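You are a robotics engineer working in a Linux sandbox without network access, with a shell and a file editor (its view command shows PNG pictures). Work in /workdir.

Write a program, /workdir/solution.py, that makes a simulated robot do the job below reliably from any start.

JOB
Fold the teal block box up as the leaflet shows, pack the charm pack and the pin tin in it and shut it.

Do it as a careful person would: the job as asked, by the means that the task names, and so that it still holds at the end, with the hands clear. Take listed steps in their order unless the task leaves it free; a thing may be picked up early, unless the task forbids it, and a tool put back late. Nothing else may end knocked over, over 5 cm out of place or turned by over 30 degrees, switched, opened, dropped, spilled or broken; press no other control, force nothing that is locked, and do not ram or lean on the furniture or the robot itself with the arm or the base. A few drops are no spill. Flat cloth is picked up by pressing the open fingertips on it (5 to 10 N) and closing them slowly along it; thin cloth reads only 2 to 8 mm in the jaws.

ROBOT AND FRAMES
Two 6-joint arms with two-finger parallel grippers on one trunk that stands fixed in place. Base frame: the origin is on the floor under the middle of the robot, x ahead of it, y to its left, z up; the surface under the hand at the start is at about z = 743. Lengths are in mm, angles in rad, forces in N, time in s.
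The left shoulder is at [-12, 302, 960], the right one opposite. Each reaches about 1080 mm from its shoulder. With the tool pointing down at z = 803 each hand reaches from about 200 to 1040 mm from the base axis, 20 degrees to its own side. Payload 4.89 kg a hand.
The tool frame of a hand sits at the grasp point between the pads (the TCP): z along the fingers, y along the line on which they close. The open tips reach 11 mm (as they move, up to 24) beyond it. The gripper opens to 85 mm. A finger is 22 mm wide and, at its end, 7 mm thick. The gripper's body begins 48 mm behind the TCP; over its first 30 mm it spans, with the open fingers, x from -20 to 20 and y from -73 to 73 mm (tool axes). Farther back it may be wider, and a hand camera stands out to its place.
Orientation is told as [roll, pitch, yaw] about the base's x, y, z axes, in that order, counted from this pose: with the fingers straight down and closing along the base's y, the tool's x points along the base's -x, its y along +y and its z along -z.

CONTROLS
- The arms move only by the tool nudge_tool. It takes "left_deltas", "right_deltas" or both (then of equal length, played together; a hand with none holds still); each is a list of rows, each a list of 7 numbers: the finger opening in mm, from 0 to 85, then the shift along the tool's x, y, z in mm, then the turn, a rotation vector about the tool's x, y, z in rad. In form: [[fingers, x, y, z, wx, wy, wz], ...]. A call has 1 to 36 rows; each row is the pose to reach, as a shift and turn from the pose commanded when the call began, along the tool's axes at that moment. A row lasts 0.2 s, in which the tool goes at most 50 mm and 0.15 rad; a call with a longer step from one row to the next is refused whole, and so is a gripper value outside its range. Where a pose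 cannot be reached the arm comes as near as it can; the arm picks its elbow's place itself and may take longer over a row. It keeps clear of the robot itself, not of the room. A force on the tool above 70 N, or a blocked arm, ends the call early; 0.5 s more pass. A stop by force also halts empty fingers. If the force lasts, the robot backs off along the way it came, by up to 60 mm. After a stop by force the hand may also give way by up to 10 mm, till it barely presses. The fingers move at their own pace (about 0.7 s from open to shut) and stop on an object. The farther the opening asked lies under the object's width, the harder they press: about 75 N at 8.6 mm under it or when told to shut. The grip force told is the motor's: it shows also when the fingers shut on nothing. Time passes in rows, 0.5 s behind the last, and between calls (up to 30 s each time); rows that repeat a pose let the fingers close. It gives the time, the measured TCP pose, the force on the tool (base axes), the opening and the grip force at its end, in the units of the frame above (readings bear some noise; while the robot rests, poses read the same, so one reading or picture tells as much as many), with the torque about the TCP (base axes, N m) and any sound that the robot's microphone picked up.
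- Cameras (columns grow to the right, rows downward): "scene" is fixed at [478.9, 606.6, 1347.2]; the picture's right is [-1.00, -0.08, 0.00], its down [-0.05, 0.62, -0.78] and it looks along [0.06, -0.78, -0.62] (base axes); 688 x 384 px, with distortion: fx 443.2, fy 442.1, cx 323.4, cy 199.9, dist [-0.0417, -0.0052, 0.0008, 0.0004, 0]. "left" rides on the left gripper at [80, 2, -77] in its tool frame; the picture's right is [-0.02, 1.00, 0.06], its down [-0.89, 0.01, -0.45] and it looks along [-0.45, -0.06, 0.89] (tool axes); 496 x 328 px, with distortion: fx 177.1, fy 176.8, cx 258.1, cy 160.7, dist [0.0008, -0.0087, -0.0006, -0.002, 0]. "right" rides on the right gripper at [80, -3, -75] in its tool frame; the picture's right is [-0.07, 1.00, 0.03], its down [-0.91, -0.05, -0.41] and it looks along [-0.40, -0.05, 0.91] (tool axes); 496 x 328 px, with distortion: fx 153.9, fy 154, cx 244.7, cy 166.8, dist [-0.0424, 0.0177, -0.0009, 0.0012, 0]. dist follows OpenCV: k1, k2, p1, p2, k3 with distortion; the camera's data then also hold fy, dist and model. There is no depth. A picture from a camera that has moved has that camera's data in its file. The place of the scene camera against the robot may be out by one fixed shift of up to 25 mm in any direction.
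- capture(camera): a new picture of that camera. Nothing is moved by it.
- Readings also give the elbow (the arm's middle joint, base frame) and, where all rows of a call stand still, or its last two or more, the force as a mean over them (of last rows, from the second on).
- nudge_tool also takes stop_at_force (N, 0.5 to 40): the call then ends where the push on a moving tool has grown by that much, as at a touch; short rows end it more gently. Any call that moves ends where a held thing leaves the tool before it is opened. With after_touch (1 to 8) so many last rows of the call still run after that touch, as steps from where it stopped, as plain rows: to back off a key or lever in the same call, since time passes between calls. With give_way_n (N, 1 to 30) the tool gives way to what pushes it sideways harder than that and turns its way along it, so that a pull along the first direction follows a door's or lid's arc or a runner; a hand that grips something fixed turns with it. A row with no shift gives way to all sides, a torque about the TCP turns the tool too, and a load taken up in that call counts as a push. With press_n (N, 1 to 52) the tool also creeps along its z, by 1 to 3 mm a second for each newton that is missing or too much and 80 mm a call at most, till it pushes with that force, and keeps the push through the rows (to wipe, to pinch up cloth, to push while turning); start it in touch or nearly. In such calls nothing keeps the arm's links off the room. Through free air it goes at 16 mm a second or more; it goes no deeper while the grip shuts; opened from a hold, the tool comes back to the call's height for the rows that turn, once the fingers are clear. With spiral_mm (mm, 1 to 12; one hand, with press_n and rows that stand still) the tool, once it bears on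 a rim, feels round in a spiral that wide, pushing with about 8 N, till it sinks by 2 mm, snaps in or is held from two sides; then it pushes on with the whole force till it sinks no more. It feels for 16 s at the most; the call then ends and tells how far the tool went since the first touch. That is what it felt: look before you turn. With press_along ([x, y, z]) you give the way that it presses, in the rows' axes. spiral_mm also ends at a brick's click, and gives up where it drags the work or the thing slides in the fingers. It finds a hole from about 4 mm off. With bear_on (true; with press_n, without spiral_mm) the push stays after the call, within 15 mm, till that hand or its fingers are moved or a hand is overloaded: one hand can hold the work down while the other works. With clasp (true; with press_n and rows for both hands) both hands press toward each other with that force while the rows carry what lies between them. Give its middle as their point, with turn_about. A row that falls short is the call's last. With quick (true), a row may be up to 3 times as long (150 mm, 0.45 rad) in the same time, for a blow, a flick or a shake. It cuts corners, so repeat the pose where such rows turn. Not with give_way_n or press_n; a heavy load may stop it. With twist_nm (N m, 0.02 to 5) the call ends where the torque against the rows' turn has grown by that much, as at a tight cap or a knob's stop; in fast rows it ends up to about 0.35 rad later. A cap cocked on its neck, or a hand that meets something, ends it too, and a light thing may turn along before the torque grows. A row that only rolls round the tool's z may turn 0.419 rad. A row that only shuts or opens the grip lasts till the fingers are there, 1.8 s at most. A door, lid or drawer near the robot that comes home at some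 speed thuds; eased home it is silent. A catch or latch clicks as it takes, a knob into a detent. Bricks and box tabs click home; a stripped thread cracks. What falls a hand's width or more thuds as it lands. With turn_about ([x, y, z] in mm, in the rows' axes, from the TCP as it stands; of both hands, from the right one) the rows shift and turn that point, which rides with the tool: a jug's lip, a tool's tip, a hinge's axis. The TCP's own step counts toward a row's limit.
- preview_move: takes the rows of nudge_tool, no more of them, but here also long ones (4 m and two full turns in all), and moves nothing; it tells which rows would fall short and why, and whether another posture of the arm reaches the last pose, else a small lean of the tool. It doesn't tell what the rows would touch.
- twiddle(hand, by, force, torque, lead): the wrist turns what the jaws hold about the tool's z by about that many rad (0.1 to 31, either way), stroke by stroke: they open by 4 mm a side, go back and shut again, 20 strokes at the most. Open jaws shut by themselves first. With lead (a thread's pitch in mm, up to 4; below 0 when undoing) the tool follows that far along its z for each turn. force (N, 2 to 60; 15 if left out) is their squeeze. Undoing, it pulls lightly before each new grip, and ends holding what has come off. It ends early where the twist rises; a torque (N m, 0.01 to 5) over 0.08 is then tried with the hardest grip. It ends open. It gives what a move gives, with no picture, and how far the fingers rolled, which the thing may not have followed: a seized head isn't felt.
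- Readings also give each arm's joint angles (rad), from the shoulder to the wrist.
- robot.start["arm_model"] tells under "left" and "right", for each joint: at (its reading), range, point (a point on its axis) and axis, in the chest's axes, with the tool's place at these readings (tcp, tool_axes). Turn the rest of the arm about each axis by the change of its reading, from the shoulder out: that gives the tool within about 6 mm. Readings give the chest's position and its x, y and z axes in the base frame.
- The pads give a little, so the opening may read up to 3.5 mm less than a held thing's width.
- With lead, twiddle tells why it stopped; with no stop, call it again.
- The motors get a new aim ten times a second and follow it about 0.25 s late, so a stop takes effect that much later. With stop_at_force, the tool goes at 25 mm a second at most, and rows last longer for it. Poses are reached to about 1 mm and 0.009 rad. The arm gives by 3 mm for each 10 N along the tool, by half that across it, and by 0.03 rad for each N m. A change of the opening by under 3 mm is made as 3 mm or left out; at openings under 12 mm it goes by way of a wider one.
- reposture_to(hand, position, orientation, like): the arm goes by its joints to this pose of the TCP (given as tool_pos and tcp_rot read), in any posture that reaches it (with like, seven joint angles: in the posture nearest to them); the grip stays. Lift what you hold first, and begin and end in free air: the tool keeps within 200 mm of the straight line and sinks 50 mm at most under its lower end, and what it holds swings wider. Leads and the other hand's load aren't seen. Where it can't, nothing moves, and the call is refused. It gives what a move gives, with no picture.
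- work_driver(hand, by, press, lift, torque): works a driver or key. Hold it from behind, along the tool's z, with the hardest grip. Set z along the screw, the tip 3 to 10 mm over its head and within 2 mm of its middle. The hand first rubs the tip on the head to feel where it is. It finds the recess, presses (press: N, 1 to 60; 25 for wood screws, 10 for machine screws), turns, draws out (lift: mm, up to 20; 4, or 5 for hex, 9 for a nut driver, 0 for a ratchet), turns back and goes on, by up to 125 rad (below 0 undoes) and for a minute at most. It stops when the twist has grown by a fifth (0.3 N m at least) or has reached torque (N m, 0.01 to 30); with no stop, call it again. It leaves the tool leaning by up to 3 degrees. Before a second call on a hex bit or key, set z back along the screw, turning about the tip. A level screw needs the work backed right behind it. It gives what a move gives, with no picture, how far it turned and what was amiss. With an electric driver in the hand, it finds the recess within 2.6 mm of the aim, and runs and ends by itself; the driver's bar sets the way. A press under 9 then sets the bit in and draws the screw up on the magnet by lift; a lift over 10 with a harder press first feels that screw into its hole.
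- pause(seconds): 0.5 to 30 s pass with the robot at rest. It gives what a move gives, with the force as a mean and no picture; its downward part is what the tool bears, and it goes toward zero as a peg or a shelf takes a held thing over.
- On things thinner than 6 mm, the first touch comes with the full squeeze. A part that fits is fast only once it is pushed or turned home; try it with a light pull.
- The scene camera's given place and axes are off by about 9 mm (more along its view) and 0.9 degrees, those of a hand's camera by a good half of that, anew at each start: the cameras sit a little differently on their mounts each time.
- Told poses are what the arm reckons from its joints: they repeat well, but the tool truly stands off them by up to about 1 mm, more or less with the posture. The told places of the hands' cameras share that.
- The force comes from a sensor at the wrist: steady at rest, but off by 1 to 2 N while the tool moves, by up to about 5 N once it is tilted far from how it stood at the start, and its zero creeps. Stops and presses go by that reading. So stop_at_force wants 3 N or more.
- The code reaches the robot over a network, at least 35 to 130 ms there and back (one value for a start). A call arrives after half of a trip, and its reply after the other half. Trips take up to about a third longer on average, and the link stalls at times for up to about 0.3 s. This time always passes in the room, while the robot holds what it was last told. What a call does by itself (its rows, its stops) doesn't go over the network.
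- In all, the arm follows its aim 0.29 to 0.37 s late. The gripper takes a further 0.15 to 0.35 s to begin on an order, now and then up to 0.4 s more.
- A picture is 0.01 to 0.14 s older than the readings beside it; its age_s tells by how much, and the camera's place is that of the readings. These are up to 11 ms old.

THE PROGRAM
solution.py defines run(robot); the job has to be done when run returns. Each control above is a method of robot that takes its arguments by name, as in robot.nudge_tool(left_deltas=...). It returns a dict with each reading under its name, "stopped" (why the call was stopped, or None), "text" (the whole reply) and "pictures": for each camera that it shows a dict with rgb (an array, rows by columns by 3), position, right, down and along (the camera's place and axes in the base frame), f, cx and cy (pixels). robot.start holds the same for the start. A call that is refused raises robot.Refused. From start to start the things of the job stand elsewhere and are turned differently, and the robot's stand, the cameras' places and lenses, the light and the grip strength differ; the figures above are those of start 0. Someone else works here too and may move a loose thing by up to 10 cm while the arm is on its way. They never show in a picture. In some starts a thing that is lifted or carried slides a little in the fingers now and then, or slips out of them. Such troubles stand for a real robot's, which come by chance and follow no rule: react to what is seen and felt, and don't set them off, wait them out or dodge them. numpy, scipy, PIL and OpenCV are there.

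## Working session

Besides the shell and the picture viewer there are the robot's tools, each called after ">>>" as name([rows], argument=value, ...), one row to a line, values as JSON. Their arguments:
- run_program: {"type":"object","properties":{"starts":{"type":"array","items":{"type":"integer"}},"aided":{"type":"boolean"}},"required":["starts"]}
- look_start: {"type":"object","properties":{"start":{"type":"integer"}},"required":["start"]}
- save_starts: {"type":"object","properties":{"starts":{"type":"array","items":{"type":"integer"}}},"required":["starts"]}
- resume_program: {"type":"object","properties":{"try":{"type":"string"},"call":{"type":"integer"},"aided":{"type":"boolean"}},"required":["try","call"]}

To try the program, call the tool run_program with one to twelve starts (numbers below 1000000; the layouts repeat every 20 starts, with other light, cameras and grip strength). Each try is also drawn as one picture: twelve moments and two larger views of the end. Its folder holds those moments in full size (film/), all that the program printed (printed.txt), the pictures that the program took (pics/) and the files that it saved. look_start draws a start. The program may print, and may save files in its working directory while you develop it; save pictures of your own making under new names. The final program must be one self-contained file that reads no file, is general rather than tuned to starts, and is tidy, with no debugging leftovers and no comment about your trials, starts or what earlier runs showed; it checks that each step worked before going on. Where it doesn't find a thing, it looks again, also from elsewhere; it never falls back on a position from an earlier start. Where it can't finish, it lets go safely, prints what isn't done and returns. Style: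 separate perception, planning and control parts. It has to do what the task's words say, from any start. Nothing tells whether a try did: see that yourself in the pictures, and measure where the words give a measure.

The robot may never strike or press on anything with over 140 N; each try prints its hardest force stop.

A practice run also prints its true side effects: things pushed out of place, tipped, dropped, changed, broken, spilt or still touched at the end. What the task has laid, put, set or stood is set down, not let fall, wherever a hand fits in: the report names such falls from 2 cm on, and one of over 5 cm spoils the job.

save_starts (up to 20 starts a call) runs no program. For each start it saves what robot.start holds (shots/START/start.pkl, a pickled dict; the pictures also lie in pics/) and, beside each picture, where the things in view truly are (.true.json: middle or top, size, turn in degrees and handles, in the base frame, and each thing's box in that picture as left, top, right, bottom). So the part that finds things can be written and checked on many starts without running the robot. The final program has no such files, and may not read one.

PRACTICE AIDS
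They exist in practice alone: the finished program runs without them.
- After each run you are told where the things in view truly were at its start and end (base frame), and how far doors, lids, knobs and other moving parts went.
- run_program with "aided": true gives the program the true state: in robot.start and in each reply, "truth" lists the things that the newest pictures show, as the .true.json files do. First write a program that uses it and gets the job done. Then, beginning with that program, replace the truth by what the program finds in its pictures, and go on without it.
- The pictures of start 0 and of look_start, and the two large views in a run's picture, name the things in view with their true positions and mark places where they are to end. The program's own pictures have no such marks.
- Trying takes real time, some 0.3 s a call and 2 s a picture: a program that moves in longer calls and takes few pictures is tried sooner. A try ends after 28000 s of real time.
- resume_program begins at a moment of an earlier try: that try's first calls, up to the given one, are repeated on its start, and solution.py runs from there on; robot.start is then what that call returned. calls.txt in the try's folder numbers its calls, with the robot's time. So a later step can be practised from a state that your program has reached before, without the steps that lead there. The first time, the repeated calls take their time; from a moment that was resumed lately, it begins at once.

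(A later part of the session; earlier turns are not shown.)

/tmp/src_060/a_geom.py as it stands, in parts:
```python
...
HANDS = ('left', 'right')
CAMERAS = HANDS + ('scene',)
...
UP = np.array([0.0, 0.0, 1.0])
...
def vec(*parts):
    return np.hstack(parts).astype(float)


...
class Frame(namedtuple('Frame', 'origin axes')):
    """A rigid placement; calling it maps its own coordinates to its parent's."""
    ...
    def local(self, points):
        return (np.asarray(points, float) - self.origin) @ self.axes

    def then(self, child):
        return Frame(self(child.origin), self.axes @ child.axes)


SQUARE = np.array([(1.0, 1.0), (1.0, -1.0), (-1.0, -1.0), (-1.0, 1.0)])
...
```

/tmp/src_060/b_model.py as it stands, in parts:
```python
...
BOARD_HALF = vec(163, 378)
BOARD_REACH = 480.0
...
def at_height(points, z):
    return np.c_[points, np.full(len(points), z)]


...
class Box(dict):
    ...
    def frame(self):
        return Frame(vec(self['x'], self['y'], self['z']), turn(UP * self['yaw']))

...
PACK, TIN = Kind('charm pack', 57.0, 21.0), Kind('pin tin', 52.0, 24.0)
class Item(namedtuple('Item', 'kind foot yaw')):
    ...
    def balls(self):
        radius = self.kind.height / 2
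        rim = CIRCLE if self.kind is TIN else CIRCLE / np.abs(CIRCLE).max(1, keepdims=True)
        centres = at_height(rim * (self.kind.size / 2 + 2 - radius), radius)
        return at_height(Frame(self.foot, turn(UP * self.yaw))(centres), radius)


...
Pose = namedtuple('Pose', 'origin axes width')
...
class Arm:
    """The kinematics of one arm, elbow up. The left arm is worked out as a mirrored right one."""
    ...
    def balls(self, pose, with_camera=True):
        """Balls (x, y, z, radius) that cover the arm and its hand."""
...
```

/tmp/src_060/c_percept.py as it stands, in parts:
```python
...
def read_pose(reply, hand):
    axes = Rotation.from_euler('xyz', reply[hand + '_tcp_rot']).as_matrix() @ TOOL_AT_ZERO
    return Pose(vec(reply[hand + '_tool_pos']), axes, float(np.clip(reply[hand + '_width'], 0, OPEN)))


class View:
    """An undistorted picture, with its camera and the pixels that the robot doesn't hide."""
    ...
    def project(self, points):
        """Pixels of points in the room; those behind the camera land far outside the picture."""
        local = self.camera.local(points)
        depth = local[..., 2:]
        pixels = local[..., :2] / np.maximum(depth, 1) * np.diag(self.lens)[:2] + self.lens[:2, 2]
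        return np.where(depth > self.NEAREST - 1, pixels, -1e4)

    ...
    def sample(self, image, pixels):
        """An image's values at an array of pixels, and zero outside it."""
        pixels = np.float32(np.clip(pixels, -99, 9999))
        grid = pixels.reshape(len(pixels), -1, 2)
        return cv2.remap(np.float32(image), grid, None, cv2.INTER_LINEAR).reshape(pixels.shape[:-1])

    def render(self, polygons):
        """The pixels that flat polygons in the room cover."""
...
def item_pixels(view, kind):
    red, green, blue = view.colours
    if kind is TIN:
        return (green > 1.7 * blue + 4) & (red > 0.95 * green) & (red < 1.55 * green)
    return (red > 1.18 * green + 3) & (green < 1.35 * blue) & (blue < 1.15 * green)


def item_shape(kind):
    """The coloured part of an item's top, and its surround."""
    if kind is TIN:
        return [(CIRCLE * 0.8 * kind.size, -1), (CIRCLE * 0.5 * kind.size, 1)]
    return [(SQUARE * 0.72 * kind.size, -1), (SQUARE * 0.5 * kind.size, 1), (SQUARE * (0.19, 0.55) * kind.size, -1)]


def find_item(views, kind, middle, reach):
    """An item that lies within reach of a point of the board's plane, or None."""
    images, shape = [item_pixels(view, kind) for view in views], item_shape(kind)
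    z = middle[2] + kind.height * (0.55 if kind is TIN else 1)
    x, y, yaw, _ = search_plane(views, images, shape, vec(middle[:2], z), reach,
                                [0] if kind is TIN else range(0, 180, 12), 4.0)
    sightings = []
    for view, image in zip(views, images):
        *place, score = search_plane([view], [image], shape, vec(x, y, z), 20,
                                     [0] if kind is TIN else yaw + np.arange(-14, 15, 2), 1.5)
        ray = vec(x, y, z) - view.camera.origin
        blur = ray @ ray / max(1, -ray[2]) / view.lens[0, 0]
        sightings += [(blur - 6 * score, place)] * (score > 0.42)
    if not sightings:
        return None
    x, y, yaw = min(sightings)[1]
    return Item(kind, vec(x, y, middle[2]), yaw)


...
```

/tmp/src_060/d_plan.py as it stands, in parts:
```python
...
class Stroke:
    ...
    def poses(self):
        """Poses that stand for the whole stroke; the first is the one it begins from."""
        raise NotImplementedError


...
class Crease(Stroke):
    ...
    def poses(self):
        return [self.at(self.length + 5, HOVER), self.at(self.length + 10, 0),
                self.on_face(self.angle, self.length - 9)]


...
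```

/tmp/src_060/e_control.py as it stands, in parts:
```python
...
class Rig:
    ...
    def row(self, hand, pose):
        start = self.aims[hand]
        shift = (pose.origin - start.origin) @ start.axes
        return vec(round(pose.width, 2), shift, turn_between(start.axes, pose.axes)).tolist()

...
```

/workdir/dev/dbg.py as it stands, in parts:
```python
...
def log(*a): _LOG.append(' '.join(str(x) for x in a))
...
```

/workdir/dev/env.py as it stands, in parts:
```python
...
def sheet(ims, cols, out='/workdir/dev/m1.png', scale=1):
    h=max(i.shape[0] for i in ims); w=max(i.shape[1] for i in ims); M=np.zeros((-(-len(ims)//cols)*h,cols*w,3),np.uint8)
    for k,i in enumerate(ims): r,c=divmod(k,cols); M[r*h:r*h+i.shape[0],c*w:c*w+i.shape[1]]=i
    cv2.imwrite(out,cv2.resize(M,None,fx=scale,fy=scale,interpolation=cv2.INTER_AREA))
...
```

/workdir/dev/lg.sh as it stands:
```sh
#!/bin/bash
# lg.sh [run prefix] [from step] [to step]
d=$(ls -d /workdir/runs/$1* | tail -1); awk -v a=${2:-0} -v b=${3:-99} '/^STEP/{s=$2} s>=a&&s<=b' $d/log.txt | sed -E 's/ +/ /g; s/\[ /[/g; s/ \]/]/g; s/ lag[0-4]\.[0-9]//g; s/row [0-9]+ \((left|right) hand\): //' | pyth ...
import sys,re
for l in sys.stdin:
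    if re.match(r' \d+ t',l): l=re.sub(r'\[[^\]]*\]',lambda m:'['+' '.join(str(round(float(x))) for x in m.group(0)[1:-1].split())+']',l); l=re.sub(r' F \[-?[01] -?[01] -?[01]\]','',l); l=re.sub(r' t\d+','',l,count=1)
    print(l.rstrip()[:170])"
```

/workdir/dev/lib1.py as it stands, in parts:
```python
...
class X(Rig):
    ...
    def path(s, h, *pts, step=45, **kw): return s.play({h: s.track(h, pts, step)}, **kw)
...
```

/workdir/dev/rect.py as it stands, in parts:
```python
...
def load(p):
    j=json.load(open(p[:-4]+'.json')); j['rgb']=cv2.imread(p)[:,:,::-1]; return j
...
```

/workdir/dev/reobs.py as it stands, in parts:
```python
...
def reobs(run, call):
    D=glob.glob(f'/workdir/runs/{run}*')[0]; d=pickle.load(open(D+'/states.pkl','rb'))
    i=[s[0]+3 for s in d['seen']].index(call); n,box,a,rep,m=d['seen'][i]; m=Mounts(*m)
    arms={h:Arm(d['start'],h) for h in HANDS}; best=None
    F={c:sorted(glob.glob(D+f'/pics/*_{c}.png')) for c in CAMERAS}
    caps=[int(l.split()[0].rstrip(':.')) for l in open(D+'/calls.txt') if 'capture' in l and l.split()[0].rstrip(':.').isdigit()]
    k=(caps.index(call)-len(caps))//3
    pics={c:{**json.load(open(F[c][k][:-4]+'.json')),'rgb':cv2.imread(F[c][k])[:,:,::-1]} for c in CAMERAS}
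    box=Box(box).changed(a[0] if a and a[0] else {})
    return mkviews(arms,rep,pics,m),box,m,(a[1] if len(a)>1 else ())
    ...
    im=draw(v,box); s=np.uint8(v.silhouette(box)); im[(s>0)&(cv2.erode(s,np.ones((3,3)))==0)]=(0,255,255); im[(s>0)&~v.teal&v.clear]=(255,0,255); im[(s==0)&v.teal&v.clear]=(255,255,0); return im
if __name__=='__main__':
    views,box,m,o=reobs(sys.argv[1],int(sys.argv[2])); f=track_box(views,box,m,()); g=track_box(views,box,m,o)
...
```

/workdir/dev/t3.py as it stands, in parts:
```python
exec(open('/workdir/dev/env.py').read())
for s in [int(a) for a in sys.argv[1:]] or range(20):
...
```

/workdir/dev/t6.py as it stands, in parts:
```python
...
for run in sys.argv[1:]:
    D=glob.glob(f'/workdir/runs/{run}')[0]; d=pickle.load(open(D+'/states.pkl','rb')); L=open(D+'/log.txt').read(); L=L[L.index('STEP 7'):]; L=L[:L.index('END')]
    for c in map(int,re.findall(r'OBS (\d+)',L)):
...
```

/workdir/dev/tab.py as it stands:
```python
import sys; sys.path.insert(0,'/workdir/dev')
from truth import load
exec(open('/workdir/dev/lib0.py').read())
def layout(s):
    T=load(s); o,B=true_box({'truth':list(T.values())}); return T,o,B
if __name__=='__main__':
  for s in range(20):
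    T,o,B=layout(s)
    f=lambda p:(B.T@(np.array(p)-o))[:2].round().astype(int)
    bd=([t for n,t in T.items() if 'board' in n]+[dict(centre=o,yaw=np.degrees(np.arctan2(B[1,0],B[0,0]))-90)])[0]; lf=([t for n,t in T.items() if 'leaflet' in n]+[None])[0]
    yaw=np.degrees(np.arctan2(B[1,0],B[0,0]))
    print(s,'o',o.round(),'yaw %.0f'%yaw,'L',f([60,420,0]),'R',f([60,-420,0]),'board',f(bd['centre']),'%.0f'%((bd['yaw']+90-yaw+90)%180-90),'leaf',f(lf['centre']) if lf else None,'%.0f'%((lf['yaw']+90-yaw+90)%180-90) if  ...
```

View /workdir/dev/m1.png

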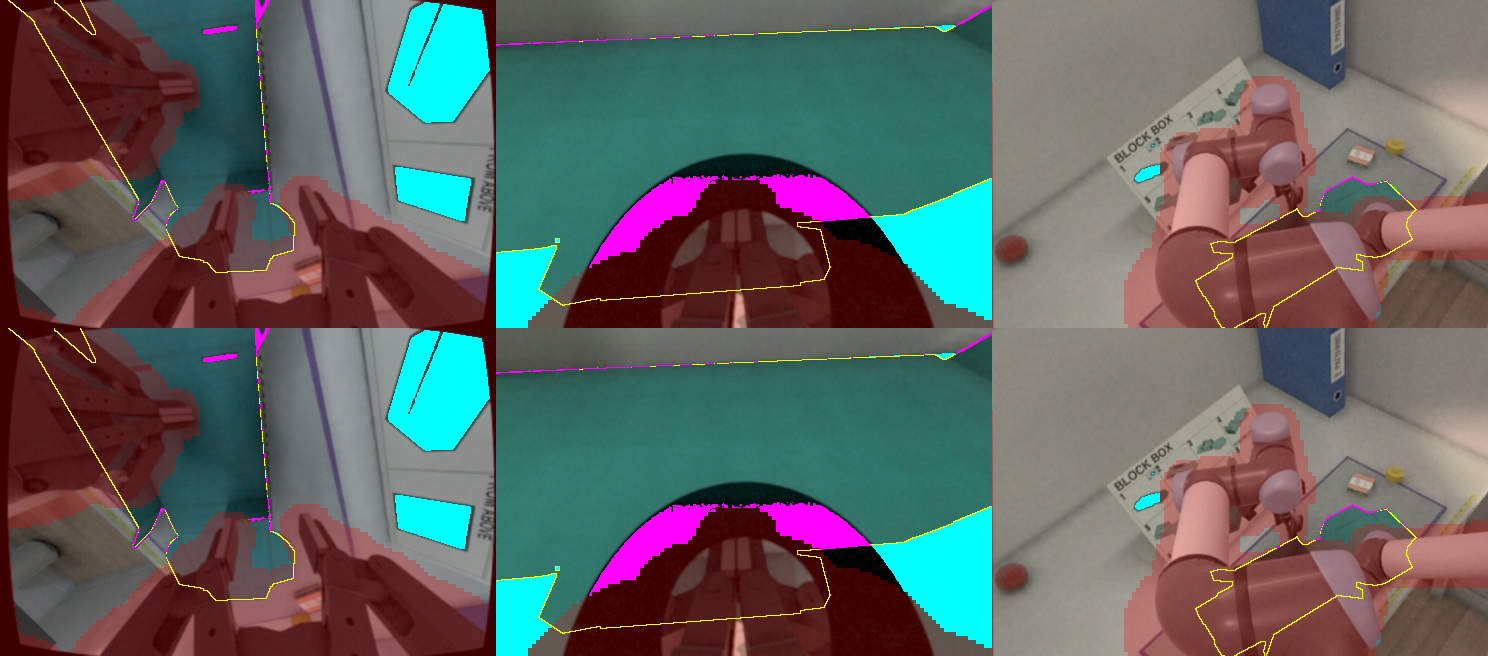

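```bash
cd /workdir && ls runs/060_start308/pics | wc -l; ls runs/060_start308/pics | grep right.png | tr '\n' ' '; grep -c capture runs/060_start308/calls.txt; cat > dev/t8.py <<'E'
__name__='x'; exec(open('/workdir/dev/reobs.py').read())
views,box,m,o=reobs('060_start308',78)
for v in views: print(v.name, box.frame().local(v.camera.origin), v.lens[0,0], v.shape, (v.camera.axes[:,2]@box.frame().axes).round(2))
print(o, dict(box))
sheet([np.uint8(v.rgb[...,::-1]) for v in views[:2]],2)
E
python3 dev/t8.py; cat dev/dbg.py
```

```text
102
000_right.png 002_right.png 006_right.png 011_right.png 023_right.png 045_right.png 052_right.png 072_right.png 079_right.png 091_right.png 096_right.png 100_right.png 112_right.png 117_right.png 121_right.png 132_right.png 137_right.png 48
left [-82.4 -23.8 200.7] 150.7 (328, 496) [ 0.1  0.5 -0.9]
right [100.  -36.1  47.6] 179.3 (328, 496) [-0.8 -0.  -0.5]
scene [ 599.3 -275.6 1050.2] 521.2 (384, 688) [-0.5  0.4 -0.8]
() {'bottom': 0.0, 'front': 0.0, 'top': 0.0, 'inner': 0.0, 'back': 0.0, 'lid': 0.0, 'flap': 0.0, ('side', -1): np.float64(87.6932120775874), ('wing', -1): 0.0, ('ear', -1, -1): np.float64(-40.27728232054762), ('ear', -1, 1): 90, ('side', 1): np.float64(88.78580500445324), ('wing', 1): 0.0, ('ear', 1, -1): np.float64(-39.54493909665592), ('ear', 1, 1): np.float64(-39.897640317103004), 'x': np.float64(666.375939237219), 'y': np.float64(201.80476605805384), 'z': np.float64(754.0832192447006), 'yaw': np.float64(195.13983616516362), 'on_lid': np.False_}


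# ======== development wrapper
import pickle, base64, time as _time, traceback
np.set_printoptions(suppress=True, precision=1, linewidth=200)
_NAMES = {'front': 'front wall', 'top': 'wall top', 'inner': 'inner wall', 'back': 'back wall', 'lid': 'lid', 'flap': 'lid flap'}
for _su, _s in ((-1, 'left'), (1, 'right')):
    _NAMES['side', _su] = _s + ' side'; _NAMES['wing', _su] = _s + ' lid wing'
    _NAMES['ear', _su, 1] = _s + ' back ear'; _NAMES['ear', _su, -1] = _s + ' front ear'
_LOG = []
def log(*a): _LOG.append(' '.join(str(x) for x in a))
def _things(rep):
    t = rep.get('truth') or []
    if isinstance(t, dict):
        return {x['name']: x for v in t.values() for x in (v['things'] if isinstance(v, dict) else v if isinstance(v, list) else [])}
    return {x['name']: x for x in t}
def _short(n): return ''.join(w[0] for w in n.split())
def _angles(T): return {k: T['teal block box ' + n]['now'] for k, n in _NAMES.items() if 'now' in T.get('teal block box ' + n, {})}
def _true_place(T):
    piv = {'back wall': (0, 86.5), 'front wall': (0, -86.5), 'left side': (-81.5, 0), 'right side': (81.5, 0)}
    A = [(0, 0)]; b = T['teal block box']; B = [b['centre'][:2]]
    for n, uv in piv.items():
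        if 'teal block box ' + n in T: A.append(uv); B.append(T['teal block box ' + n]['pivot'][:2])
    A = np.array(A, float); B = np.array(B); a = A - A.mean(0); c = B - B.mean(0)
    th = np.degrees(np.arctan2((a[:, 0] * c[:, 1] - a[:, 1] * c[:, 0]).sum(), (a * c).sum()))
    return vec(B.mean(0) - turn(UP * th)[:2, :2] @ A.mean(0), b['foot_top_z'][0]), th
class Spy:
    def __init__(s, robot, first):
        s.r = robot; s.start = robot.start; s.Refused = robot.Refused; s.n = first; s.T = _things(robot.start); s.job = None; s.prev = {}
    def capture(s, **k):
        s.n += 1; r = s.r.capture(**k); s.T = _things(r) or s.T; return r
    def pause(s, **k):
        s.n += 1; return s.r.pause(**k)
    def nudge_tool(s, **k):
        s.n += 1; r = s.r.nudge_tool(**k); s.T = _things(r); j = s.job; fr = j.box.frame(); o = []
        for h in HANDS:
            if h + '_deltas' in k:
                row = k[h + '_deltas'][-1]; a = j.rig.aims[h]; p = read_pose(r, h)
                o += [h[0] + str(len(k[h + '_deltas'])), fr.local(tip_of(p)), 'lag%.1f' % np.linalg.norm(a.origin + a.axes @ row[1:4] - p.origin), 'F', vec(r[h + '_force']) @ fr.axes] + (['w%.1f/%.0f g%.0f' % (p.width, row[0], r[h + '_grip_force'])] if p.width > 1 else [])
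        A = _angles(s.T); ch = ['%s=%.0f' % (_short(_NAMES[n]), a) for n, a in A.items() if abs(a - s.prev.get(n, 0)) > 1.5]
        s.prev.update({n: a for n, a in A.items() if abs(a - s.prev.get(n, 0)) > 1.5}); tilt = s.T.get('teal block box', {}).get('tilt') or 0
        log('  ', s.n, 't%.0f' % r['time_s'], *o, *ch, 'tilt%s' % tilt if tilt > 1 else '', r.get('heard') or '', (r['stopped'] or '').replace('the force on the tool changed by as much as was asked', 'FELT;').split(';')[0][11:90])
        return r
def _report(job, tag):
    T = job.rig.robot.T; b = job.box; o = [tag]
    if 'teal block box' in T:
        p, th = _true_place(T); o += ['err', -b.frame().local(p), '%.1f' % ((b['yaw'] - th + 180) % 360 - 180)]
    else: o += [b.frame().origin, '%.1f' % b['yaw']]
    A = _angles(T)
    o += ['%s %.0f%s' % (_short(n), b[k], '/%.0f' % A[k] if k in A else '') for k, n in _NAMES.items() if (abs(b[k] - A[k]) > 3 if k in A else b[k] and not A)]
    for k, it in job.planner.items.items():
        if k.name in T and 'item' in tag: o += [k.name[:3], it.foot[:2] - T[k.name]['centre'][:2]]
    log(*o)
_track = track_box
def track_box(views, box, *a, **k):
    t = _time.process_time(); f = _track(views, box, *a, **k); log('   match %.2f cpu %.1f' % (f.match, _time.process_time() - t)); return f
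_observe = Job.observe
def _obs(self, *a, **k):
    _SEEN.append((self.rig.robot.n, dict(self.box), a, {x: y for x, y in self.rig.reply.items() if x not in ('pictures', 'truth', 'text')}, tuple(self.rig.mounts)))
    try: return _observe(self, *a, **k)
    finally: _report(self, '   OBS %d' % self.rig.robot.n); _TRUE[self.rig.robot.n] = self.rig.robot.T
Job.observe = _obs; _SEEN = []; _TRUE = {}
def _dump(j):
    return dict(box=dict(j.box), board=tuple(j.planner.board), items=[(k.name, it.foot, it.yaw) for k, it in j.planner.items.items()], pinning=j.pinning, packed=[k.name for k in j.packed], mounts=tuple(j.rig.mounts), aims={h: tuple(p) for h, p in j.rig.aims.items()},
                start={k: j.rig.robot.start[k] for k in ('arm_model', 'chest position')})
def run(robot):
    st = pickle.loads(base64.b64decode(RESUME)) if RESUME else None
    spy = Spy(robot, st['call'] if st else 0)
    if st: spy.start = {**st['start'], **robot.start}
    job = spy.job = Job(spy); states = {}
    if st:
        job.box = Box({'on_lid': False, **st['box']}); job.packed = [k for k in (PACK, TIN) if k.name in st.get('packed', ())]; job.planner.board = Frame(*st['board']); job.pinning = st['pinning']; job.rig.mounts = Mounts(*st['mounts']); job.rig.aims = {h: Pose(*p) for h, p in st['aims'].items()}
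        for n, f, y in st['items']: k = PACK if n == PACK.name else TIN; job.planner.items[k] = Item(k, f, y)
        if st.get('sync'): job.rig.aims = {h: job.rig.pose(h)._replace(width=job.rig.pose(h).width * (job.rig.pose(h).width > 4)) for h in HANDS}
    done = []; t0 = _time.time()
    try:
        for i, (name, step) in enumerate(job.steps()):
            if st and i < st['step']: continue
            if i and CHECKPOINTS:
                job.rig.reply = spy.pause(seconds=0.5); states[i] = dict(_dump(job), call=spy.n, step=i)
            if i > LAST: break
            log('STEP', i, name, 'call', spy.n)
            def logged(step=step):
                try: return step()
                except StepFailed as e: log('FAILED', e); print('step', i, 'failed:', str(e)[:100]); raise
            reason = attempt(job, logged); _report(job, 'END item' if i in (0, 12, 13) else 'END')
            if reason: print('GAVE UP', name); break
        else: print('ALL DONE')
    except Exception: print(traceback.format_exc()[-900:])
    finally:
        print('t=%.0f calls=%d real=%.0f' % (job.rig.reply['time_s'], spy.n, _time.time() - t0))
        open('log.txt', 'w').write('\n'.join(_LOG) + '\n'); pickle.dump(dict(states=states, seen=_SEEN, true=_TRUE, start=_dump(job)['start']), open('states.pkl', 'wb'))
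_look = Job.look_for
def _lk(self, kind, *a):
    it = _look(self, kind, *a); T = self.rig.robot.T.get(kind.name)
    log('   ITEM', kind.name, *([self.box.frame().local(it.foot), 'err', it.foot[:2] - T['centre'][:2], (it.yaw - T['yaw'] + 45) % 90 - 45] if it and T else [it and it.foot])); return it
Job.look_for = _lk
```

View /workdir/dev/m1.png

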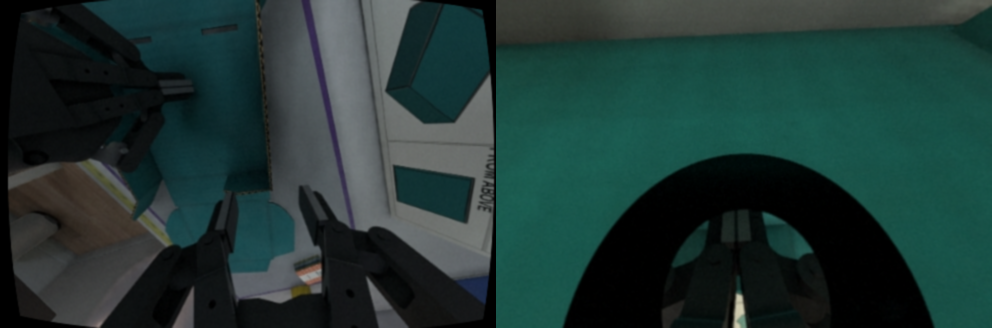

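```bash
cd /workdir && bash dev/lg.sh 060_start316 6 6 | grep -E "OBS|FAIL|match"; echo; bash dev/lg.sh 060_start303 12 12 | head -40; bash dev/lg.sh 060_start303 0 0 | grep ITEM; grep -h "ITEM" runs/060_*/log.txt | sed -E 's/ +/ /g' | cut -c1-90 | grep tin | head -50
```

```text
 match 0.97 cpu 0.2
 OBS 110 err [0.2 -0.7 -0.4] 0.1
 match 0.83 cpu 0.4
 OBS 120 err [1.6 1.5 -0.4] -0.2 ls 81/90 lfe 92/89 rfe 51/92
FAILED the ear still stands out
 match 0.87 cpu 0.4
 OBS 125 err [0.7 0.1 -0.4] 0.0 ls 81/90 lbe 93/89 lfe 94/89
 match 0.97 cpu 0.4
 OBS 130 err [-0. 0.1 -0.4] 0.2 lbe 93/89 lfe 94/89
 match 0.77 cpu 0.4
 OBS 140 err [-0.5 1.4 -0.4] 0.4 lbe 93/89 lfe 94/89 rfe 50/94
FAILED the ear still stands out
 match 0.78 cpu 0.4
 OBS 145 err [-0.4 0.2 -0.4] 0.1 lbe 93/89 lfe 94/89
 match 0.98 cpu 0.4
 OBS 149 err [0.3 -0.1 -0.4] 0.0 lbe 93/89 lfe 94/89
 match 0.84 cpu 0.4
 OBS 159 err [-0.2 0.9 -0.4] 0.3 lbe 93/89 lfe 94/89 rfe 91/96

STEP 12 pack the first of the two items call 312
 313 r4 [1 200 96] lag28.5 bw=7
 314 l12 [5 140 216] r12 [-31 -191 215]
 ITEM charm pack [-77.6 -269.9 0.] err [-1.1 -1.3] 0.0
 318 l2 [5 140 216] r2 [-31 -191 215]
 ITEM pin tin None
 322 l7 [4 -81 216] r7 [-71 -391 215]
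 ITEM pin tin [144.6 -326.3 0.] err [1.9 3.2] -17.0
 326 l24 [142 -324 97] w85.0/85 g0 r24 [-107 -336 235]
 ITEM pin tin None
 330 l26 [5 140 216] r26 [-31 -190 216]
 ITEM pin tin None
 334 l7 [4 -81 216] r7 [-71 -390 215]
 ITEM pin tin [144.6 -326.3 0.] err [1.9 3.2] -17.0
 338 l24 [142 -325 97] w85.0/85 g0 r24 [-107 -336 235]
 ITEM pin tin None
 342 l26 [5 140 216] r26 [-32 -190 215]
 ITEM pin tin None
 346 l7 [3 -81 216] r7 [-71 -390 215]
 ITEM pin tin [144.6 -326.3 0.] err [1.9 3.2] -17.0
 350 l24 [142 -325 98] w85.0/85 g0 r24 [-107 -336 235]
 ITEM pin tin None
FAILED the pin tin keeps moving
 354 l2 [142 -325 109] w85.0/85 g0
 355 r2 [-106 -336 245]
 356 l26 [5 139 218] r26 [-32 -189 216]
 ITEM pin tin None
 360 l7 [4 -82 217] r7 [-71 -390 216]
 ITEM pin tin [144.6 -326.3 0.] err [1.9 3.2] -17.0
 364 l24 [144 -324 97] w85.0/85 g0 r24 [-107 -335 236]
 ITEM pin tin None
 368 l26 [5 139 218] r26 [-32 -189 216]
 ITEM pin tin None
 372 l7 [4 -82 216] r7 [-70 -389 216]
 ITEM pin tin [144.6 -326.3 0.] err [1.9 3.2] -17.0
 376 l24 [144 -325 97] w85.0/85 g0 r24 [-106 -334 237]
 ITEM pin tin None
 380 l26 [5 139 217] r26 [-32 -190 217]
 ITEM pin tin None
 384 l7 [3 -81 216] r7 [-71 -390 217]
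 ITEM charm pack None
 ITEM pin tin None
 ITEM pin tin None
 ITEM pin tin [-160.9 -319.6 0. ] err [ 0.5 -3.5] -31.0
 ITEM pin tin None
 ITEM pin tin [-158. -317.6 0. ] err [ 0.5 -3.5] -31.0
 ITEM pin tin [-155.2 -316.6 0. ] err [ 3. -2.] -31.0
 ITEM pin tin [ 0.7 33. 3. ] err [1.1 2.6] -42.0
 ITEM pin tin None
 ITEM pin tin [ -6.2 -293.4 0. ] err [ 1. -3.] -41.0
 ITEM pin tin [ -4.1 -289.1 0. ] err [1. 1.] -41.0
 ITEM pin tin [-2.2 33.9 3. ] err [-2. 0.9] 23.0
 ITEM pin tin [ 102. -316.7 0. ] err [5. 0.9] -27.0
 ITEM pin tin [ 100.3 -322.5 0. ] err [ 3. -1.6] -27.0
 ITEM pin tin [ 0.7 35.2 3. ] err [3.7 1.3] -35.0
 ITEM pin tin None
 ITEM pin tin None
 ITEM pin tin [ 144.6 -326.3 0. ] err [1.9 3.2] -17.0
 ITEM pin tin None
 ITEM pin tin None
 ITEM pin tin [ 144.6 -326.3 0. ] err [1.9 3.2] -17.0
 ITEM pin tin None
 ITEM pin tin None
 ITEM pin tin [ 144.6 -326.3 0. ] err [1.9 3.2] -17.0
 ITEM pin tin None
 ITEM pin tin None
 ITEM pin tin [ 144.6 -326.3 0. ] err [1.9 3.2] -17.0
 ITEM pin tin None
 ITEM pin tin None
 ITEM pin tin [ 144.6 -326.3 0. ] err [1.9 3.2] -17.0
 ITEM pin tin None
 ITEM pin tin None
 ITEM pin tin [ 144.6 -326.3 0. ] err [1.9 3.2] -17.0
 ITEM pin tin None
 ITEM pin tin None
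 ITEM pin tin [ 144.6 -326.3 0. ] err [1.9 3.2] -17.0
 ITEM pin tin None
 ITEM pin tin None
 ITEM pin tin [ 144.6 -326.3 0. ] err [1.9 3.2] -17.0
 ITEM pin tin None
 ITEM pin tin None
 ITEM pin tin [ 144.6 -326.3 0. ] err [1.9 3.2] -17.0
 ITEM pin tin None
 ITEM pin tin [ 101.5 -210. 0. ] err [ 3.2 -0.8] -29.0
 ITEM pin tin [ 110.4 -203.3 0. ] err [3.2 2.2] -29.0
 ITEM pin tin [ 1.3 35.2 3. ] err [1.6 3.9] 2.0
 ITEM pin tin [ -93.9 -251.3 0. ] err [-1.2 0.5] 8.0
 ITEM pin tin [ -55. -251. 0.] err [ 4.8 -2. ] 8.0
 ITEM pin tin [ 4. -31.7 3. ] err [ 1.3 -4.4] -15.0
 ITEM pin tin [ 96.5 -343.7 0. ] err [2.7 1.4] 1.0
 ITEM pin tin [ 95.7 -343. 0. ] err [-1.8 -2.1] -1.0
 ITEM pin tin [-0.2 35.1 3. ] err [-0.1 -1.6] 19.0
```

```bash
cd /workdir && cat > dev/t9.py <<'E'
exec(open('/workdir/dev/env.py').read()); import json
def pics_at(run, call):
    D=glob.glob(f'/workdir/runs/{run}*')[0]
    F={c:sorted(glob.glob(D+f'/pics/*_{c}.png')) for c in CAMERAS}
    caps=[int(l.split()[0].rstrip(':.')) for l in open(D+'/calls.txt') if 'capture' in l and l.split()[0].rstrip(':.').isdigit()]
    k=(caps.index(call)-len(caps))//3
    return {c:{**json.load(open(F[c][k][:-4]+'.json')),'rgb':cv2.imread(F[c][k])[:,:,::-1]} for c in CAMERAS}
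if __name__=='__main__':
    ims=[]
    for call in (329,325):
        P=pics_at('060_start303',call)
        for n,p in P.items():
            v=View(n,p,np.zeros(6),np.array([[0,0,-5000,1.]]))
            px=v.project(vec(986,73,765)[None])[0]; print(n,px)
            x,y=np.int32(np.clip(px,40,np.array(v.shape[::-1])-41)); im=np.uint8(v.rgb[...,::-1]).copy(); m=item_pixels(v,TIN)
            print([np.round([c[y+dy,x] for c in v.colours]).tolist() for dy in (-8,-4,0,4,8)])
            a=cv2.resize(im[y-40:y+40,x-40:x+40],None,fx=3,fy=3); im[m]=(255,0,255); ims+=[a,cv2.resize(im[y-40:y+40,x-40:x+40],None,fx=3,fy=3)]
    sheet(ims,6)
E
python3 dev/t9.py; grep -n "TIN\b" src/b_model.py
```

```text
left [244.2 184.6]
[[120.0, 100.0, 63.0], [93.0, 80.0, 56.0], [101.0, 89.0, 62.0], [93.0, 80.0, 49.0], [109.0, 86.0, 45.0]]
right [290.  229.5]
[[95.0, 79.0, 26.0], [117.0, 95.0, 32.0], [102.0, 83.0, 28.0], [98.0, 81.0, 29.0], [121.0, 111.0, 84.0]]
scene [342.8 101. ]
[[54.0, 52.0, 46.0], [90.0, 77.0, 47.0], [97.0, 81.0, 45.0], [66.0, 59.0, 42.0], [54.0, 56.0, 53.0]]
left [220.  212.8]
[[13.0, 16.0, 16.0], [13.0, 15.0, 15.0], [17.0, 19.0, 20.0], [20.0, 21.0, 23.0], [16.0, 18.0, 18.0]]
right [317.4 217.6]
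[[139.0, 115.0, 45.0], [139.0, 114.0, 36.0], [130.0, 106.0, 36.0], [122.0, 100.0, 32.0], [132.0, 109.0, 49.0]]
scene [342.8 101. ]
[[82.0, 80.0, 79.0], [109.0, 97.0, 69.0], [101.0, 90.0, 67.0], [66.0, 65.0, 61.0], [43.0, 45.0, 46.0]]
121:PACK, TIN = Kind('charm pack', 57.0, 21.0), Kind('pin tin', 52.0, 24.0)
129:        rim = CIRCLE if self.kind is TIN else CIRCLE / np.abs(CIRCLE).max(1, keepdims=True)
```

View /workdir/dev/m1.png

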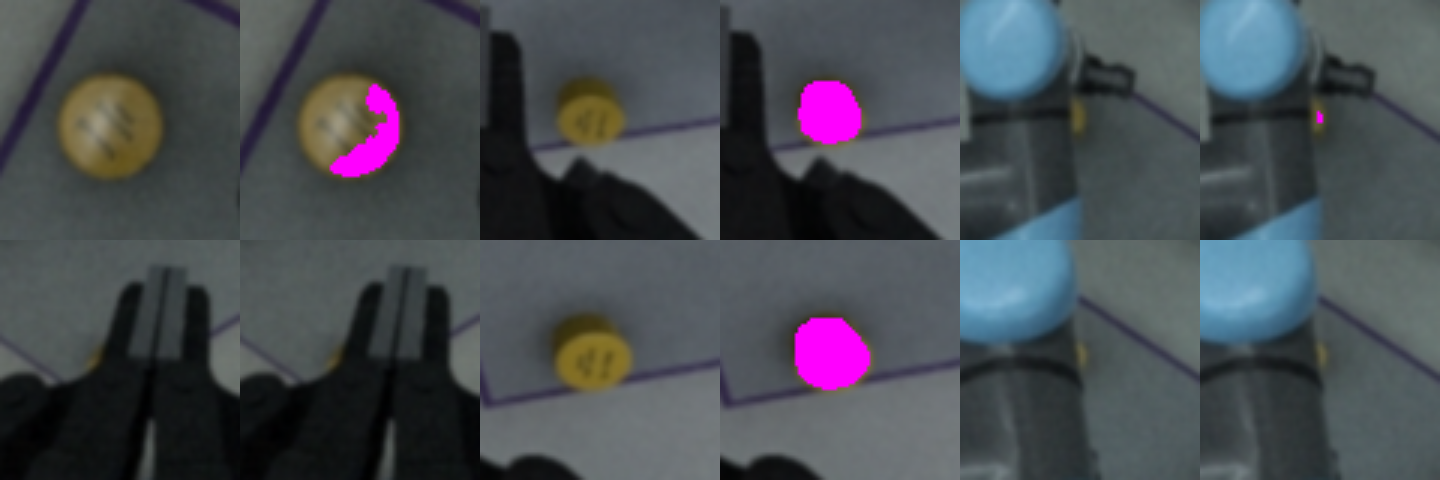

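```bash
cd /workdir && sed -n 324,330p runs/060_start303/calls.txt | cut -c1-260; ls runs/060_start303; ls runs/060_start303/pics | tail -8; cat runs/060_start303/pics/$(ls runs/060_start303/pics | grep left.json | tail -1); du -sh runs; sed -n 105,235p src/b_model.py
```

```text
324 489.0 s capture
325 489.0 s capture
326 495.5 s nudge_tool
327 495.5 s capture
328 495.6 s capture
329 495.7 s capture
330 501.8 s nudge_tool
calls.txt
film
film.png
log.txt
pics
printed.txt
solution.py
states.pkl
456_scene.json
456_scene.png
458_left.json
458_left.png
459_right.json
459_right.png
460_scene.json
460_scene.png
{"position": [1004.0, 63.0, 969.8], "right": [-0.4537, -0.8907, -0.0295], "down": [-0.8893, 0.4546, -0.0496], "along": [0.0576, 0.0037, -0.9983], "f": 136.5, "cx": 241.7, "cy": 164.6, "fy": 136.1, "dist": [-0.0125, 0.0083, 0.0006, 0.0001, 0], "model": "radial", "age_s": 0.075}1.9G	runs
        """For each panel, the frame that takes it from the flat blank to the room."""
        frames = {None: self.frame().then(folding('back', -self['back'] * self['on_lid']))}
        for name, panel in PANELS.items():
            frames[name] = frames[panel.parent].then(folding(name, self[name]))
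        return frames

    def raised_points(self):
        """Points in the room on those parts of the card that stand up from the board."""
        frames = self.placements()
        points = np.vstack([frames[name](at_height(SURFACES[name], CARD / 2)) for name in PANELS])
        return points[points[:, 2] > self['z'] + 12]


# ---------------------------------------------------------------------------------- the items

Kind = namedtuple('Kind', 'name size height')
PACK, TIN = Kind('charm pack', 57.0, 21.0), Kind('pin tin', 52.0, 24.0)


class Item(namedtuple('Item', 'kind foot yaw')):
    """A thing to be packed, with the middle of its underside in the room."""

    def balls(self):
        radius = self.kind.height / 2
        rim = CIRCLE if self.kind is TIN else CIRCLE / np.abs(CIRCLE).max(1, keepdims=True)
        centres = at_height(rim * (self.kind.size / 2 + 2 - radius), radius)
        return at_height(Frame(self.foot, turn(UP * self.yaw))(centres), radius)


# ---------------------------------------------------------------------------------- the arms

TOOL_AT_ZERO = np.diag([-1.0, 1.0, -1.0])
TIP_HALF_WIDTH, TIP_THICKNESS, FINGER_THICKNESS = 11.0, 6.0, 12.5
OPEN = 85.0

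Pose = namedtuple('Pose', 'origin axes width')


def tip_length(width):
    """How far the fingertips reach beyond the TCP at this opening."""
    return np.sqrt(57.5 ** 2 - (width / 2 - 5.7) ** 2) - 33


def tip_of(pose):
    return pose.origin + pose.axes[:, 2] * tip_length(pose.width)


def hand_balls(pose, with_camera=True):
    """Balls (x, y, z, radius) that cover a hand."""
    tip, half = tip_length(pose.width), pose.width / 2
    side = [(0, half + 4, tip - 11, 12), (0, half + 6, tip - 27, 13), (0, 0.75 * half + 16, tip - 45, 18),
            (0, 0.4 * half + 32, tip - 62, 19), (0, 0.2 * half + 44, -58, 20), (0, 14, -52, 22),
            (-42, 12, -101, 26)]
    middle = [(0, 0, -90, 40), (0, 0, -125, 40)]
    if with_camera:
        side.append((84, 10, -98, 29))
        middle.append((50, 0, -115, 22))
    balls = np.array(side + [(x, -y, z, r) for x, y, z, r in side] + middle, float)
    return np.c_[Frame(*pose[:2])(balls[:, :3]), balls[:, 3]]


class Arm:
    """The kinematics of one arm, elbow up. The left arm is worked out as a mirrored right one."""

    REAL_JOINTS = [0, 1, 3, 4, 5, 6]

    def __init__(self, start, hand):
        model = start['arm_model'][hand]
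        base, shoulder, elbow, wrist, knee, flange = np.array(model['point'])[self.REAL_JOINTS]
        across, along = unit(shoulder - base), unit(vec(model['axis'][-1]))
        centre = flange + along * ((knee - flange) @ along)
        self.limits = np.array(model['range'])[self.REAL_JOINTS]
        self.mirror = vec(1, -np.sign(base[1]), 1)
        self.base = base + start['chest position']
        self.shoulder_offset, self.forearm_offset, self.wrist_offset = (
            (point - base) @ across for point in (shoulder, wrist, centre))
        self.upper = np.linalg.norm(np.cross(elbow - shoulder, across))
        self.fore = np.linalg.norm(wrist - elbow)
        self.link = np.linalg.norm(centre - knee)
        self.tool = np.linalg.norm(model['tcp'] - centre)

    def solve(self, origin, along):
        """Joint angles 1 to 5, the arm's skeleton, and the tool's x with joint 6 at zero."""
        along = along * self.mirror
        centre = (origin - self.base) * self.mirror - self.tool * along
        q1 = np.arctan2(centre[1], centre[0]) - np.arcsin(min(1, self.wrist_offset / np.hypot(*centre[:2])))
        ahead, across = vec(np.cos(q1), np.sin(q1), 0), vec(-np.sin(q1), np.cos(q1), 0)
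        q5 = np.arccos(along @ across)
        pitch = np.arctan2(-along[2], along @ ahead)
        link = np.sin(pitch) * ahead + np.cos(pitch) * UP
        knee = centre - self.link * link
        span = (knee @ ahead) ** 2 + knee[2] ** 2
        q3 = np.arccos(np.clip((span - self.upper ** 2 - self.fore ** 2) / (2 * self.upper * self.fore), -1, 1))
        q2 = (np.arctan2(knee @ ahead, knee[2])
              - np.arctan2(self.fore * np.sin(q3), self.upper + self.fore * np.cos(q3)))
        elbow = self.upper * (np.sin(q2) * ahead + np.cos(q2) * UP)
        wrist = knee - (self.wrist_offset - self.forearm_offset) * across
        bones = [(self.shoulder_offset * across, elbow + self.shoulder_offset * across, 62),
                 (elbow + (self.shoulder_offset + 20) * across, elbow + self.forearm_offset * across, 62),
                 (elbow + self.forearm_offset * across, wrist, 46),
                 (wrist - 22 * across, knee, 46),
                 (knee - 22 * link, centre, 46),
                 (centre - 28 * along, centre + 85 * along, 44)]
        bones = [(self.base + a * self.mirror, self.base + b * self.mirror, r) for a, b, r in bones]
        return vec(q1, q2, q3, q2 + q3 + np.pi / 2 - pitch, q5), bones, -link * self.mirror

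    def roll(self, pose):
        """How far the last joint is turned from the middle of its range, about the tool's z."""
        zero = self.solve(pose.origin, pose.axes[:, 2])[2]
        return np.arctan2(-zero @ pose.axes[:, 1], zero @ pose.axes[:, 0])

    def rolled(self, origin, along, roll):
        """The tool's axes when it points along a direction with the last joint turned by roll."""
        x = turn(along * np.degrees(roll)) @ self.solve(origin, along)[2]
        return np.c_[x, np.cross(along, x), along]

    def reaches(self, pose, margin=1.0):
        """Whether a pose lies well within the joints' ranges, with the elbow still bent."""
        joints = vec(self.solve(pose.origin, pose.axes[:, 2])[0], self.roll(pose))
        return bool(np.all(joints > self.limits[:, 0] + margin * vec(0.1, 0.1, 0.32, 0.1, 0.1, 0.15))
                    and np.all(joints < self.limits[:, 1] - margin * 0.15))

    def balls(self, pose, with_camera=True):
        """Balls (x, y, z, radius) that cover the arm and its hand."""
        parts = [hand_balls(pose, with_camera)]
        for a, b, radius in self.solve(pose.origin, pose.axes[:, 2])[1]:
            centres = np.linspace(a, b, int(np.linalg.norm(b - a) / (0.8 * radius)) + 2)
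            parts.append(np.c_[centres, np.full(len(centres), radius)])
        return np.vstack(parts)
```

```bash
cd /workdir && cat > dev/itemset.py <<'E'
"""collects the item lookups of earlier runs: (run, call, kind, tag, truth, middle, reach, [(name, picture, mount, balls)])"""
__name__='x'; exec(open('/workdir/dev/t9.py').read()); import re
out=[]
for D in sorted(glob.glob('/workdir/runs/05[0-9]*')+glob.glob('/workdir/runs/06*')):
    run=D.split('/')[-1]
    try: d=pickle.load(open(D+'/states.pkl','rb')); L=open(D+'/log.txt').read().splitlines()
    except Exception: continue
    if not L[0].startswith('STEP 0') or not d.get('true') or not any(d['true'].values()) or 1 not in d['states']: continue
    arms={h:Arm(d['start'],h) for h in HANDS}; n,_,_,rep,m=d['seen'][0][:5]; P=pics_at(run,n+3)
    cam=lambda p:Frame(vec(p['position']),Rotation.from_matrix(np.c_[p['right'],p['down'],p['along']]).as_matrix())
    rel={h:Frame(cam(P[h]).local(read_pose(rep,h).origin),cam(P[h]).axes.T@read_pose(rep,h).axes) for h in HANDS}
    board=Frame(*d['states'][1]['board'])
    def get(call,widths):
        P=pics_at(run,call); poses={h:Pose(*cam(P[h]).then(rel[h]),widths[h]) for h in HANDS}
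        return [(c,{**p,'rgb':cv2.imencode('.png',p['rgb'])[1]},m[0][CAMERAS.index(c)],np.vstack([arms[h].balls(poses[h],h!=c) for h in HANDS])) for c,p in P.items()]
    caps=[int(l.split()[0]) for l in open(D+'/calls.txt') if 'capture' in l and l.split()[0].isdigit()][2::3]
    step=0; W={h:0 for h in HANDS}; seen=set()
    for l in L:
        w=l.split()
        if w[0]=='STEP': step=int(w[1])
        elif w[0].isdigit():
            call=int(w[0])+3; obs=False
            for h,part in re.findall(r' ([lr])\d+ (\[.*?)(?= [lr]\d+ \[|$)',l):
                x=re.search(r' w([\d.]+)/',part); W['left' if h=='l' else 'right']=float(x.group(1)) if x else 0
        elif w[0]=='OBS': call=int(w[1]); obs=True
        elif w[0]=='FAILED' and step>=12: break
        elif w[0]=='ITEM':
            name=' '.join(w[1:3]); T=[t[name]['centre'] for c,t in sorted(d['true'].items()) if name in t and (c<=call or not step)]
            if not T: continue
            true=vec(T[-1] if step else T[0]); tag='survey' if not step else 'inbox' if obs else 'close' if max(W.values())>80 else 'lookout'
            if (name,tag,w[3]) in seen: continue
            seen.add((name,tag,w[3]))
            V=get(caps[1],dict(left=0,right=0))+get(caps[2],dict(left=0,right=0)) if not step else get(call,W)
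            out.append((run,call,name,tag,true,board.origin,V))
pickle.dump(out,open('/tmp/itemset.pkl','wb')); print(len(out),len({o[0] for o in out}))
E
python3 dev/itemset.py
cat > dev/itemtest.py <<'E'
exec(open('/workdir/dev/env.py').read()); from collections import defaultdict; from multiprocessing import Pool
cv2.setNumThreads(1)
S=pickle.load(open('/tmp/itemset.pkl','rb'))
def mk(V): return [View(c,{**p,'rgb':cv2.imdecode(p['rgb'],1)},m,b) for c,p,m,b in V]
def one(i):
    run,call,name,tag,true,org,V=S[i]; kind=PACK if name==PACK.name else TIN
    it=find_item(mk(V),kind,org,BOARD_REACH) if tag in('survey','lookout') else find_item(mk(V),kind,vec(true[:2]+(7,-5),org[2]+3*(tag=='inbox')),150)
    return it and np.linalg.norm(it.foot[:2]-true[:2])
if __name__=='__main__':
    R=defaultdict(list)
    for i,e in enumerate(Pool(2).map(one,range(len(S)))): R[S[i][2:4]].append((i,e))
    for k,v in sorted(R.items()):
        e=np.array([x for _,x in v if x is not None and x<12]); print(k,len(v),'mean %.1f max %.1f'%(e.mean(),e.max()),'none',[i for i,x in v if x is None],'wrong',[(i,round(x)) for i,x in v if x is not None and x>=12])
E
time OMP_NUM_THREADS=1 python3 dev/itemtest.py
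```

```text
241 40
('charm pack', 'close') 33 mean 2.0 max 7.8 none [] wrong []
('charm pack', 'inbox') 27 mean 1.3 max 2.7 none [] wrong []
('charm pack', 'lookout') 20 mean 1.5 max 5.2 none [] wrong []
('charm pack', 'survey') 40 mean 2.9 max 9.1 none [0, 10, 40, 48, 63, 76, 101, 115, 133, 140, 163, 173, 188, 197, 210, 220] wrong [(26, 758), (57, 730), (80, 823), (119, 820), (155, 729)]
('pin tin', 'close') 38 mean 3.5 max 5.6 none [6, 33, 169, 193] wrong []
('pin tin', 'inbox') 26 mean 4.0 max 6.1 none [] wrong []
('pin tin', 'lookout') 17 mean 4.6 max 8.6 none [191] wrong []
('pin tin', 'survey') 40 mean 3.7 max 9.2 none [1, 13, 20, 27, 49, 81, 120, 127, 141, 149, 164, 174, 189, 211] wrong [(37, 12), (53, 12), (60, 12), (90, 12), (109, 12)]
real	0m19.058s
user	0m35.516s
sys	0m0.993s
```

```bash
cd /workdir && grep -n "BOARD_REACH\|BOARD_HALF" src/*.py | head; cat > dev/t10.py <<'E'
__name__='x'; exec(open('/workdir/dev/itemtest.py').read())
ims=[]
for i in (26,57,80,119,155):
    run,call,name,tag,true,org,V=S[i]; views=mk(V); it=find_item(views,PACK,org,BOARD_REACH); bd=Frame(*pickle.load(open(f'/workdir/runs/{run}/states.pkl','rb'))['states'][1]['board'])
    print(run,bd.local(it.foot),bd.local(true)); row=[]
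    for v in views:
        p=v.project(it.foot[None]+UP*21)[0]
        if v.sample(v.clear,p[None])[0]>.5:
            im=cv2.copyMakeBorder(np.uint8(v.rgb[...,::-1]),50,50,50,50,0); x,y=np.int32(p)+50; cv2.circle(im,(x,y),1,(0,255,0)); row.append(cv2.resize(im[y-50:y+50,x-50:x+50],None,fx=2,fy=2))
    ims+=(row+[np.zeros((200,200,3),np.uint8)]*2)[:2]
sheet(ims[::2]+ims[1::2],5)
L=[]
for run,call,name,tag,true,org,V in S:
    if tag=='survey': L.append(Frame(*pickle.load(open(f'/workdir/runs/{run}/states.pkl','rb'))['states'][1]['board']).local(true))
print(np.abs(L).max(0))
E
python3 dev/t10.py
```

```text
src/b_model.py:14:BOARD_HALF = vec(163, 378)
src/b_model.py:15:BOARD_REACH = 480.0
src/c_percept.py:143:    rim = [(SQUARE * BOARD_HALF, 1), (SQUARE * (BOARD_HALF - 12), 0)]
src/d_plan.py:390:        leaflet = (BOARD_HALF[0] + 35 - across) * cos(25) + z * sin(25)
src/d_plan.py:391:        return (np.array([z + 8, leaflet, BOARD_HALF[1] + 135 + along]) - balls[:, 3]).min()
src/f_job.py:63:            self.look_for(kind, views, self.planner.board.origin, BOARD_REACH)
src/f_job.py:102:                self.look_for(kind, self.rig.views(), board.origin, BOARD_REACH)
053_start201 [-225.   346.3    0. ] [  86.7 -344.3   11.8]
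053_start219 [-350.3  228.5    0. ] [  46.3 -384.3    9.2]
054_start209 [-235.7  428.9    0. ] [   6.9 -357.2   10.8]
057_start209 [-234.1  426.4    0. ] [   6.8 -357.3   10.8]
057_start219 [-348.8  228.5    0. ] [  46.2 -384.3    9.2]
[138.  392.3  13.8]
```

View /workdir/dev/m1.png

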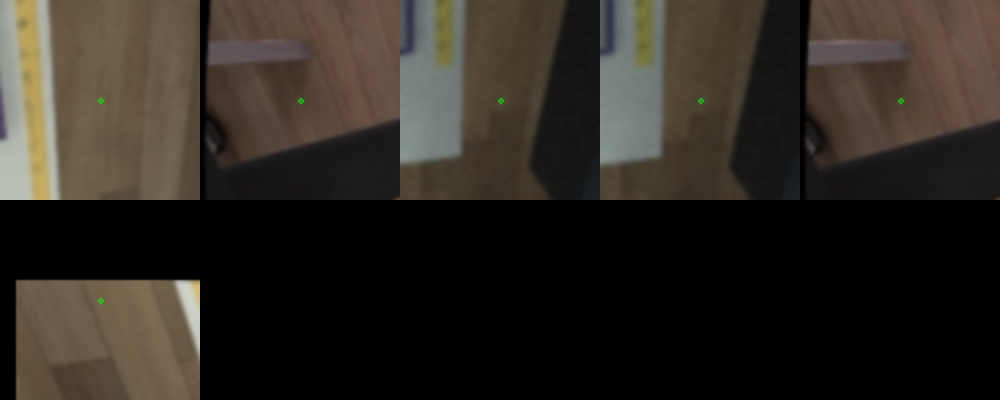

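```bash
cd /workdir && python3 - <<'E'
import sys; sys.path.insert(0,'dev'); from ed import *
sub('c_percept.py','''def find_item(views, kind, middle, reach):
    """An item that lies within reach of a point of the board's plane, or None."""
    images, shape = [item_pixels(view, kind) for view in views], item_shape(kind)
''','''def find_item(views, kind, board, middle, reach):
    """An item that lies on or beside the board, within reach of a point of its plane, or None."""
    bench = board(at_height(SQUARE * (BOARD_HALF + (75, 140)) + (50, 0), kind.height / 2))
    images, shape = [item_pixels(view, kind) * view.render([bench]) for view in views], item_shape(kind)
''')
sub('c_percept.py','green > 1.7 * blue + 4','green > 1.25 * blue + 4')
sub('f_job.py','find_item(views, kind, middle, reach)','find_item(views, kind, self.planner.board, middle, reach)')
E
sed -i 's/true,board.origin,V))/true,tuple(board),V))/' dev/itemset.py && python3 dev/itemset.py
sed -i 's/    it=find_item(mk(V),kind,org,BOARD_REACH)/    bd=Frame(*org); org=bd.origin; it=find_item(mk(V),kind,bd,org,BOARD_REACH)/; s/else find_item(mk(V),kind,vec/else find_item(mk(V),kind,bd,vec/' dev/itemtest.py; OMP_NUM_THREADS=1 python3 dev/itemtest.py
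```

```text
241 40
('charm pack', 'close') 33 mean 2.0 max 7.8 none [] wrong []
('charm pack', 'inbox') 27 mean 1.3 max 2.7 none [] wrong []
('charm pack', 'lookout') 20 mean 1.5 max 5.2 none [] wrong []
('charm pack', 'survey') 40 mean 2.9 max 9.1 none [0, 10, 26, 40, 48, 57, 63, 76, 80, 101, 115, 119, 133, 140, 155, 163, 173, 188, 197, 210, 220] wrong []
('pin tin', 'close') 38 mean 3.2 max 5.6 none [] wrong []
('pin tin', 'inbox') 26 mean 3.9 max 6.1 none [] wrong []
('pin tin', 'lookout') 17 mean 4.8 max 9.5 none [191] wrong [(38, 21), (61, 22), (110, 20)]
('pin tin', 'survey') 40 mean 3.8 max 7.5 none [1, 13, 20, 27, 49, 81, 120, 127, 141, 149, 164, 174, 189, 211] wrong [(37, 14), (43, 19), (53, 23), (60, 14), (90, 23), (109, 14), (228, 19)]
```

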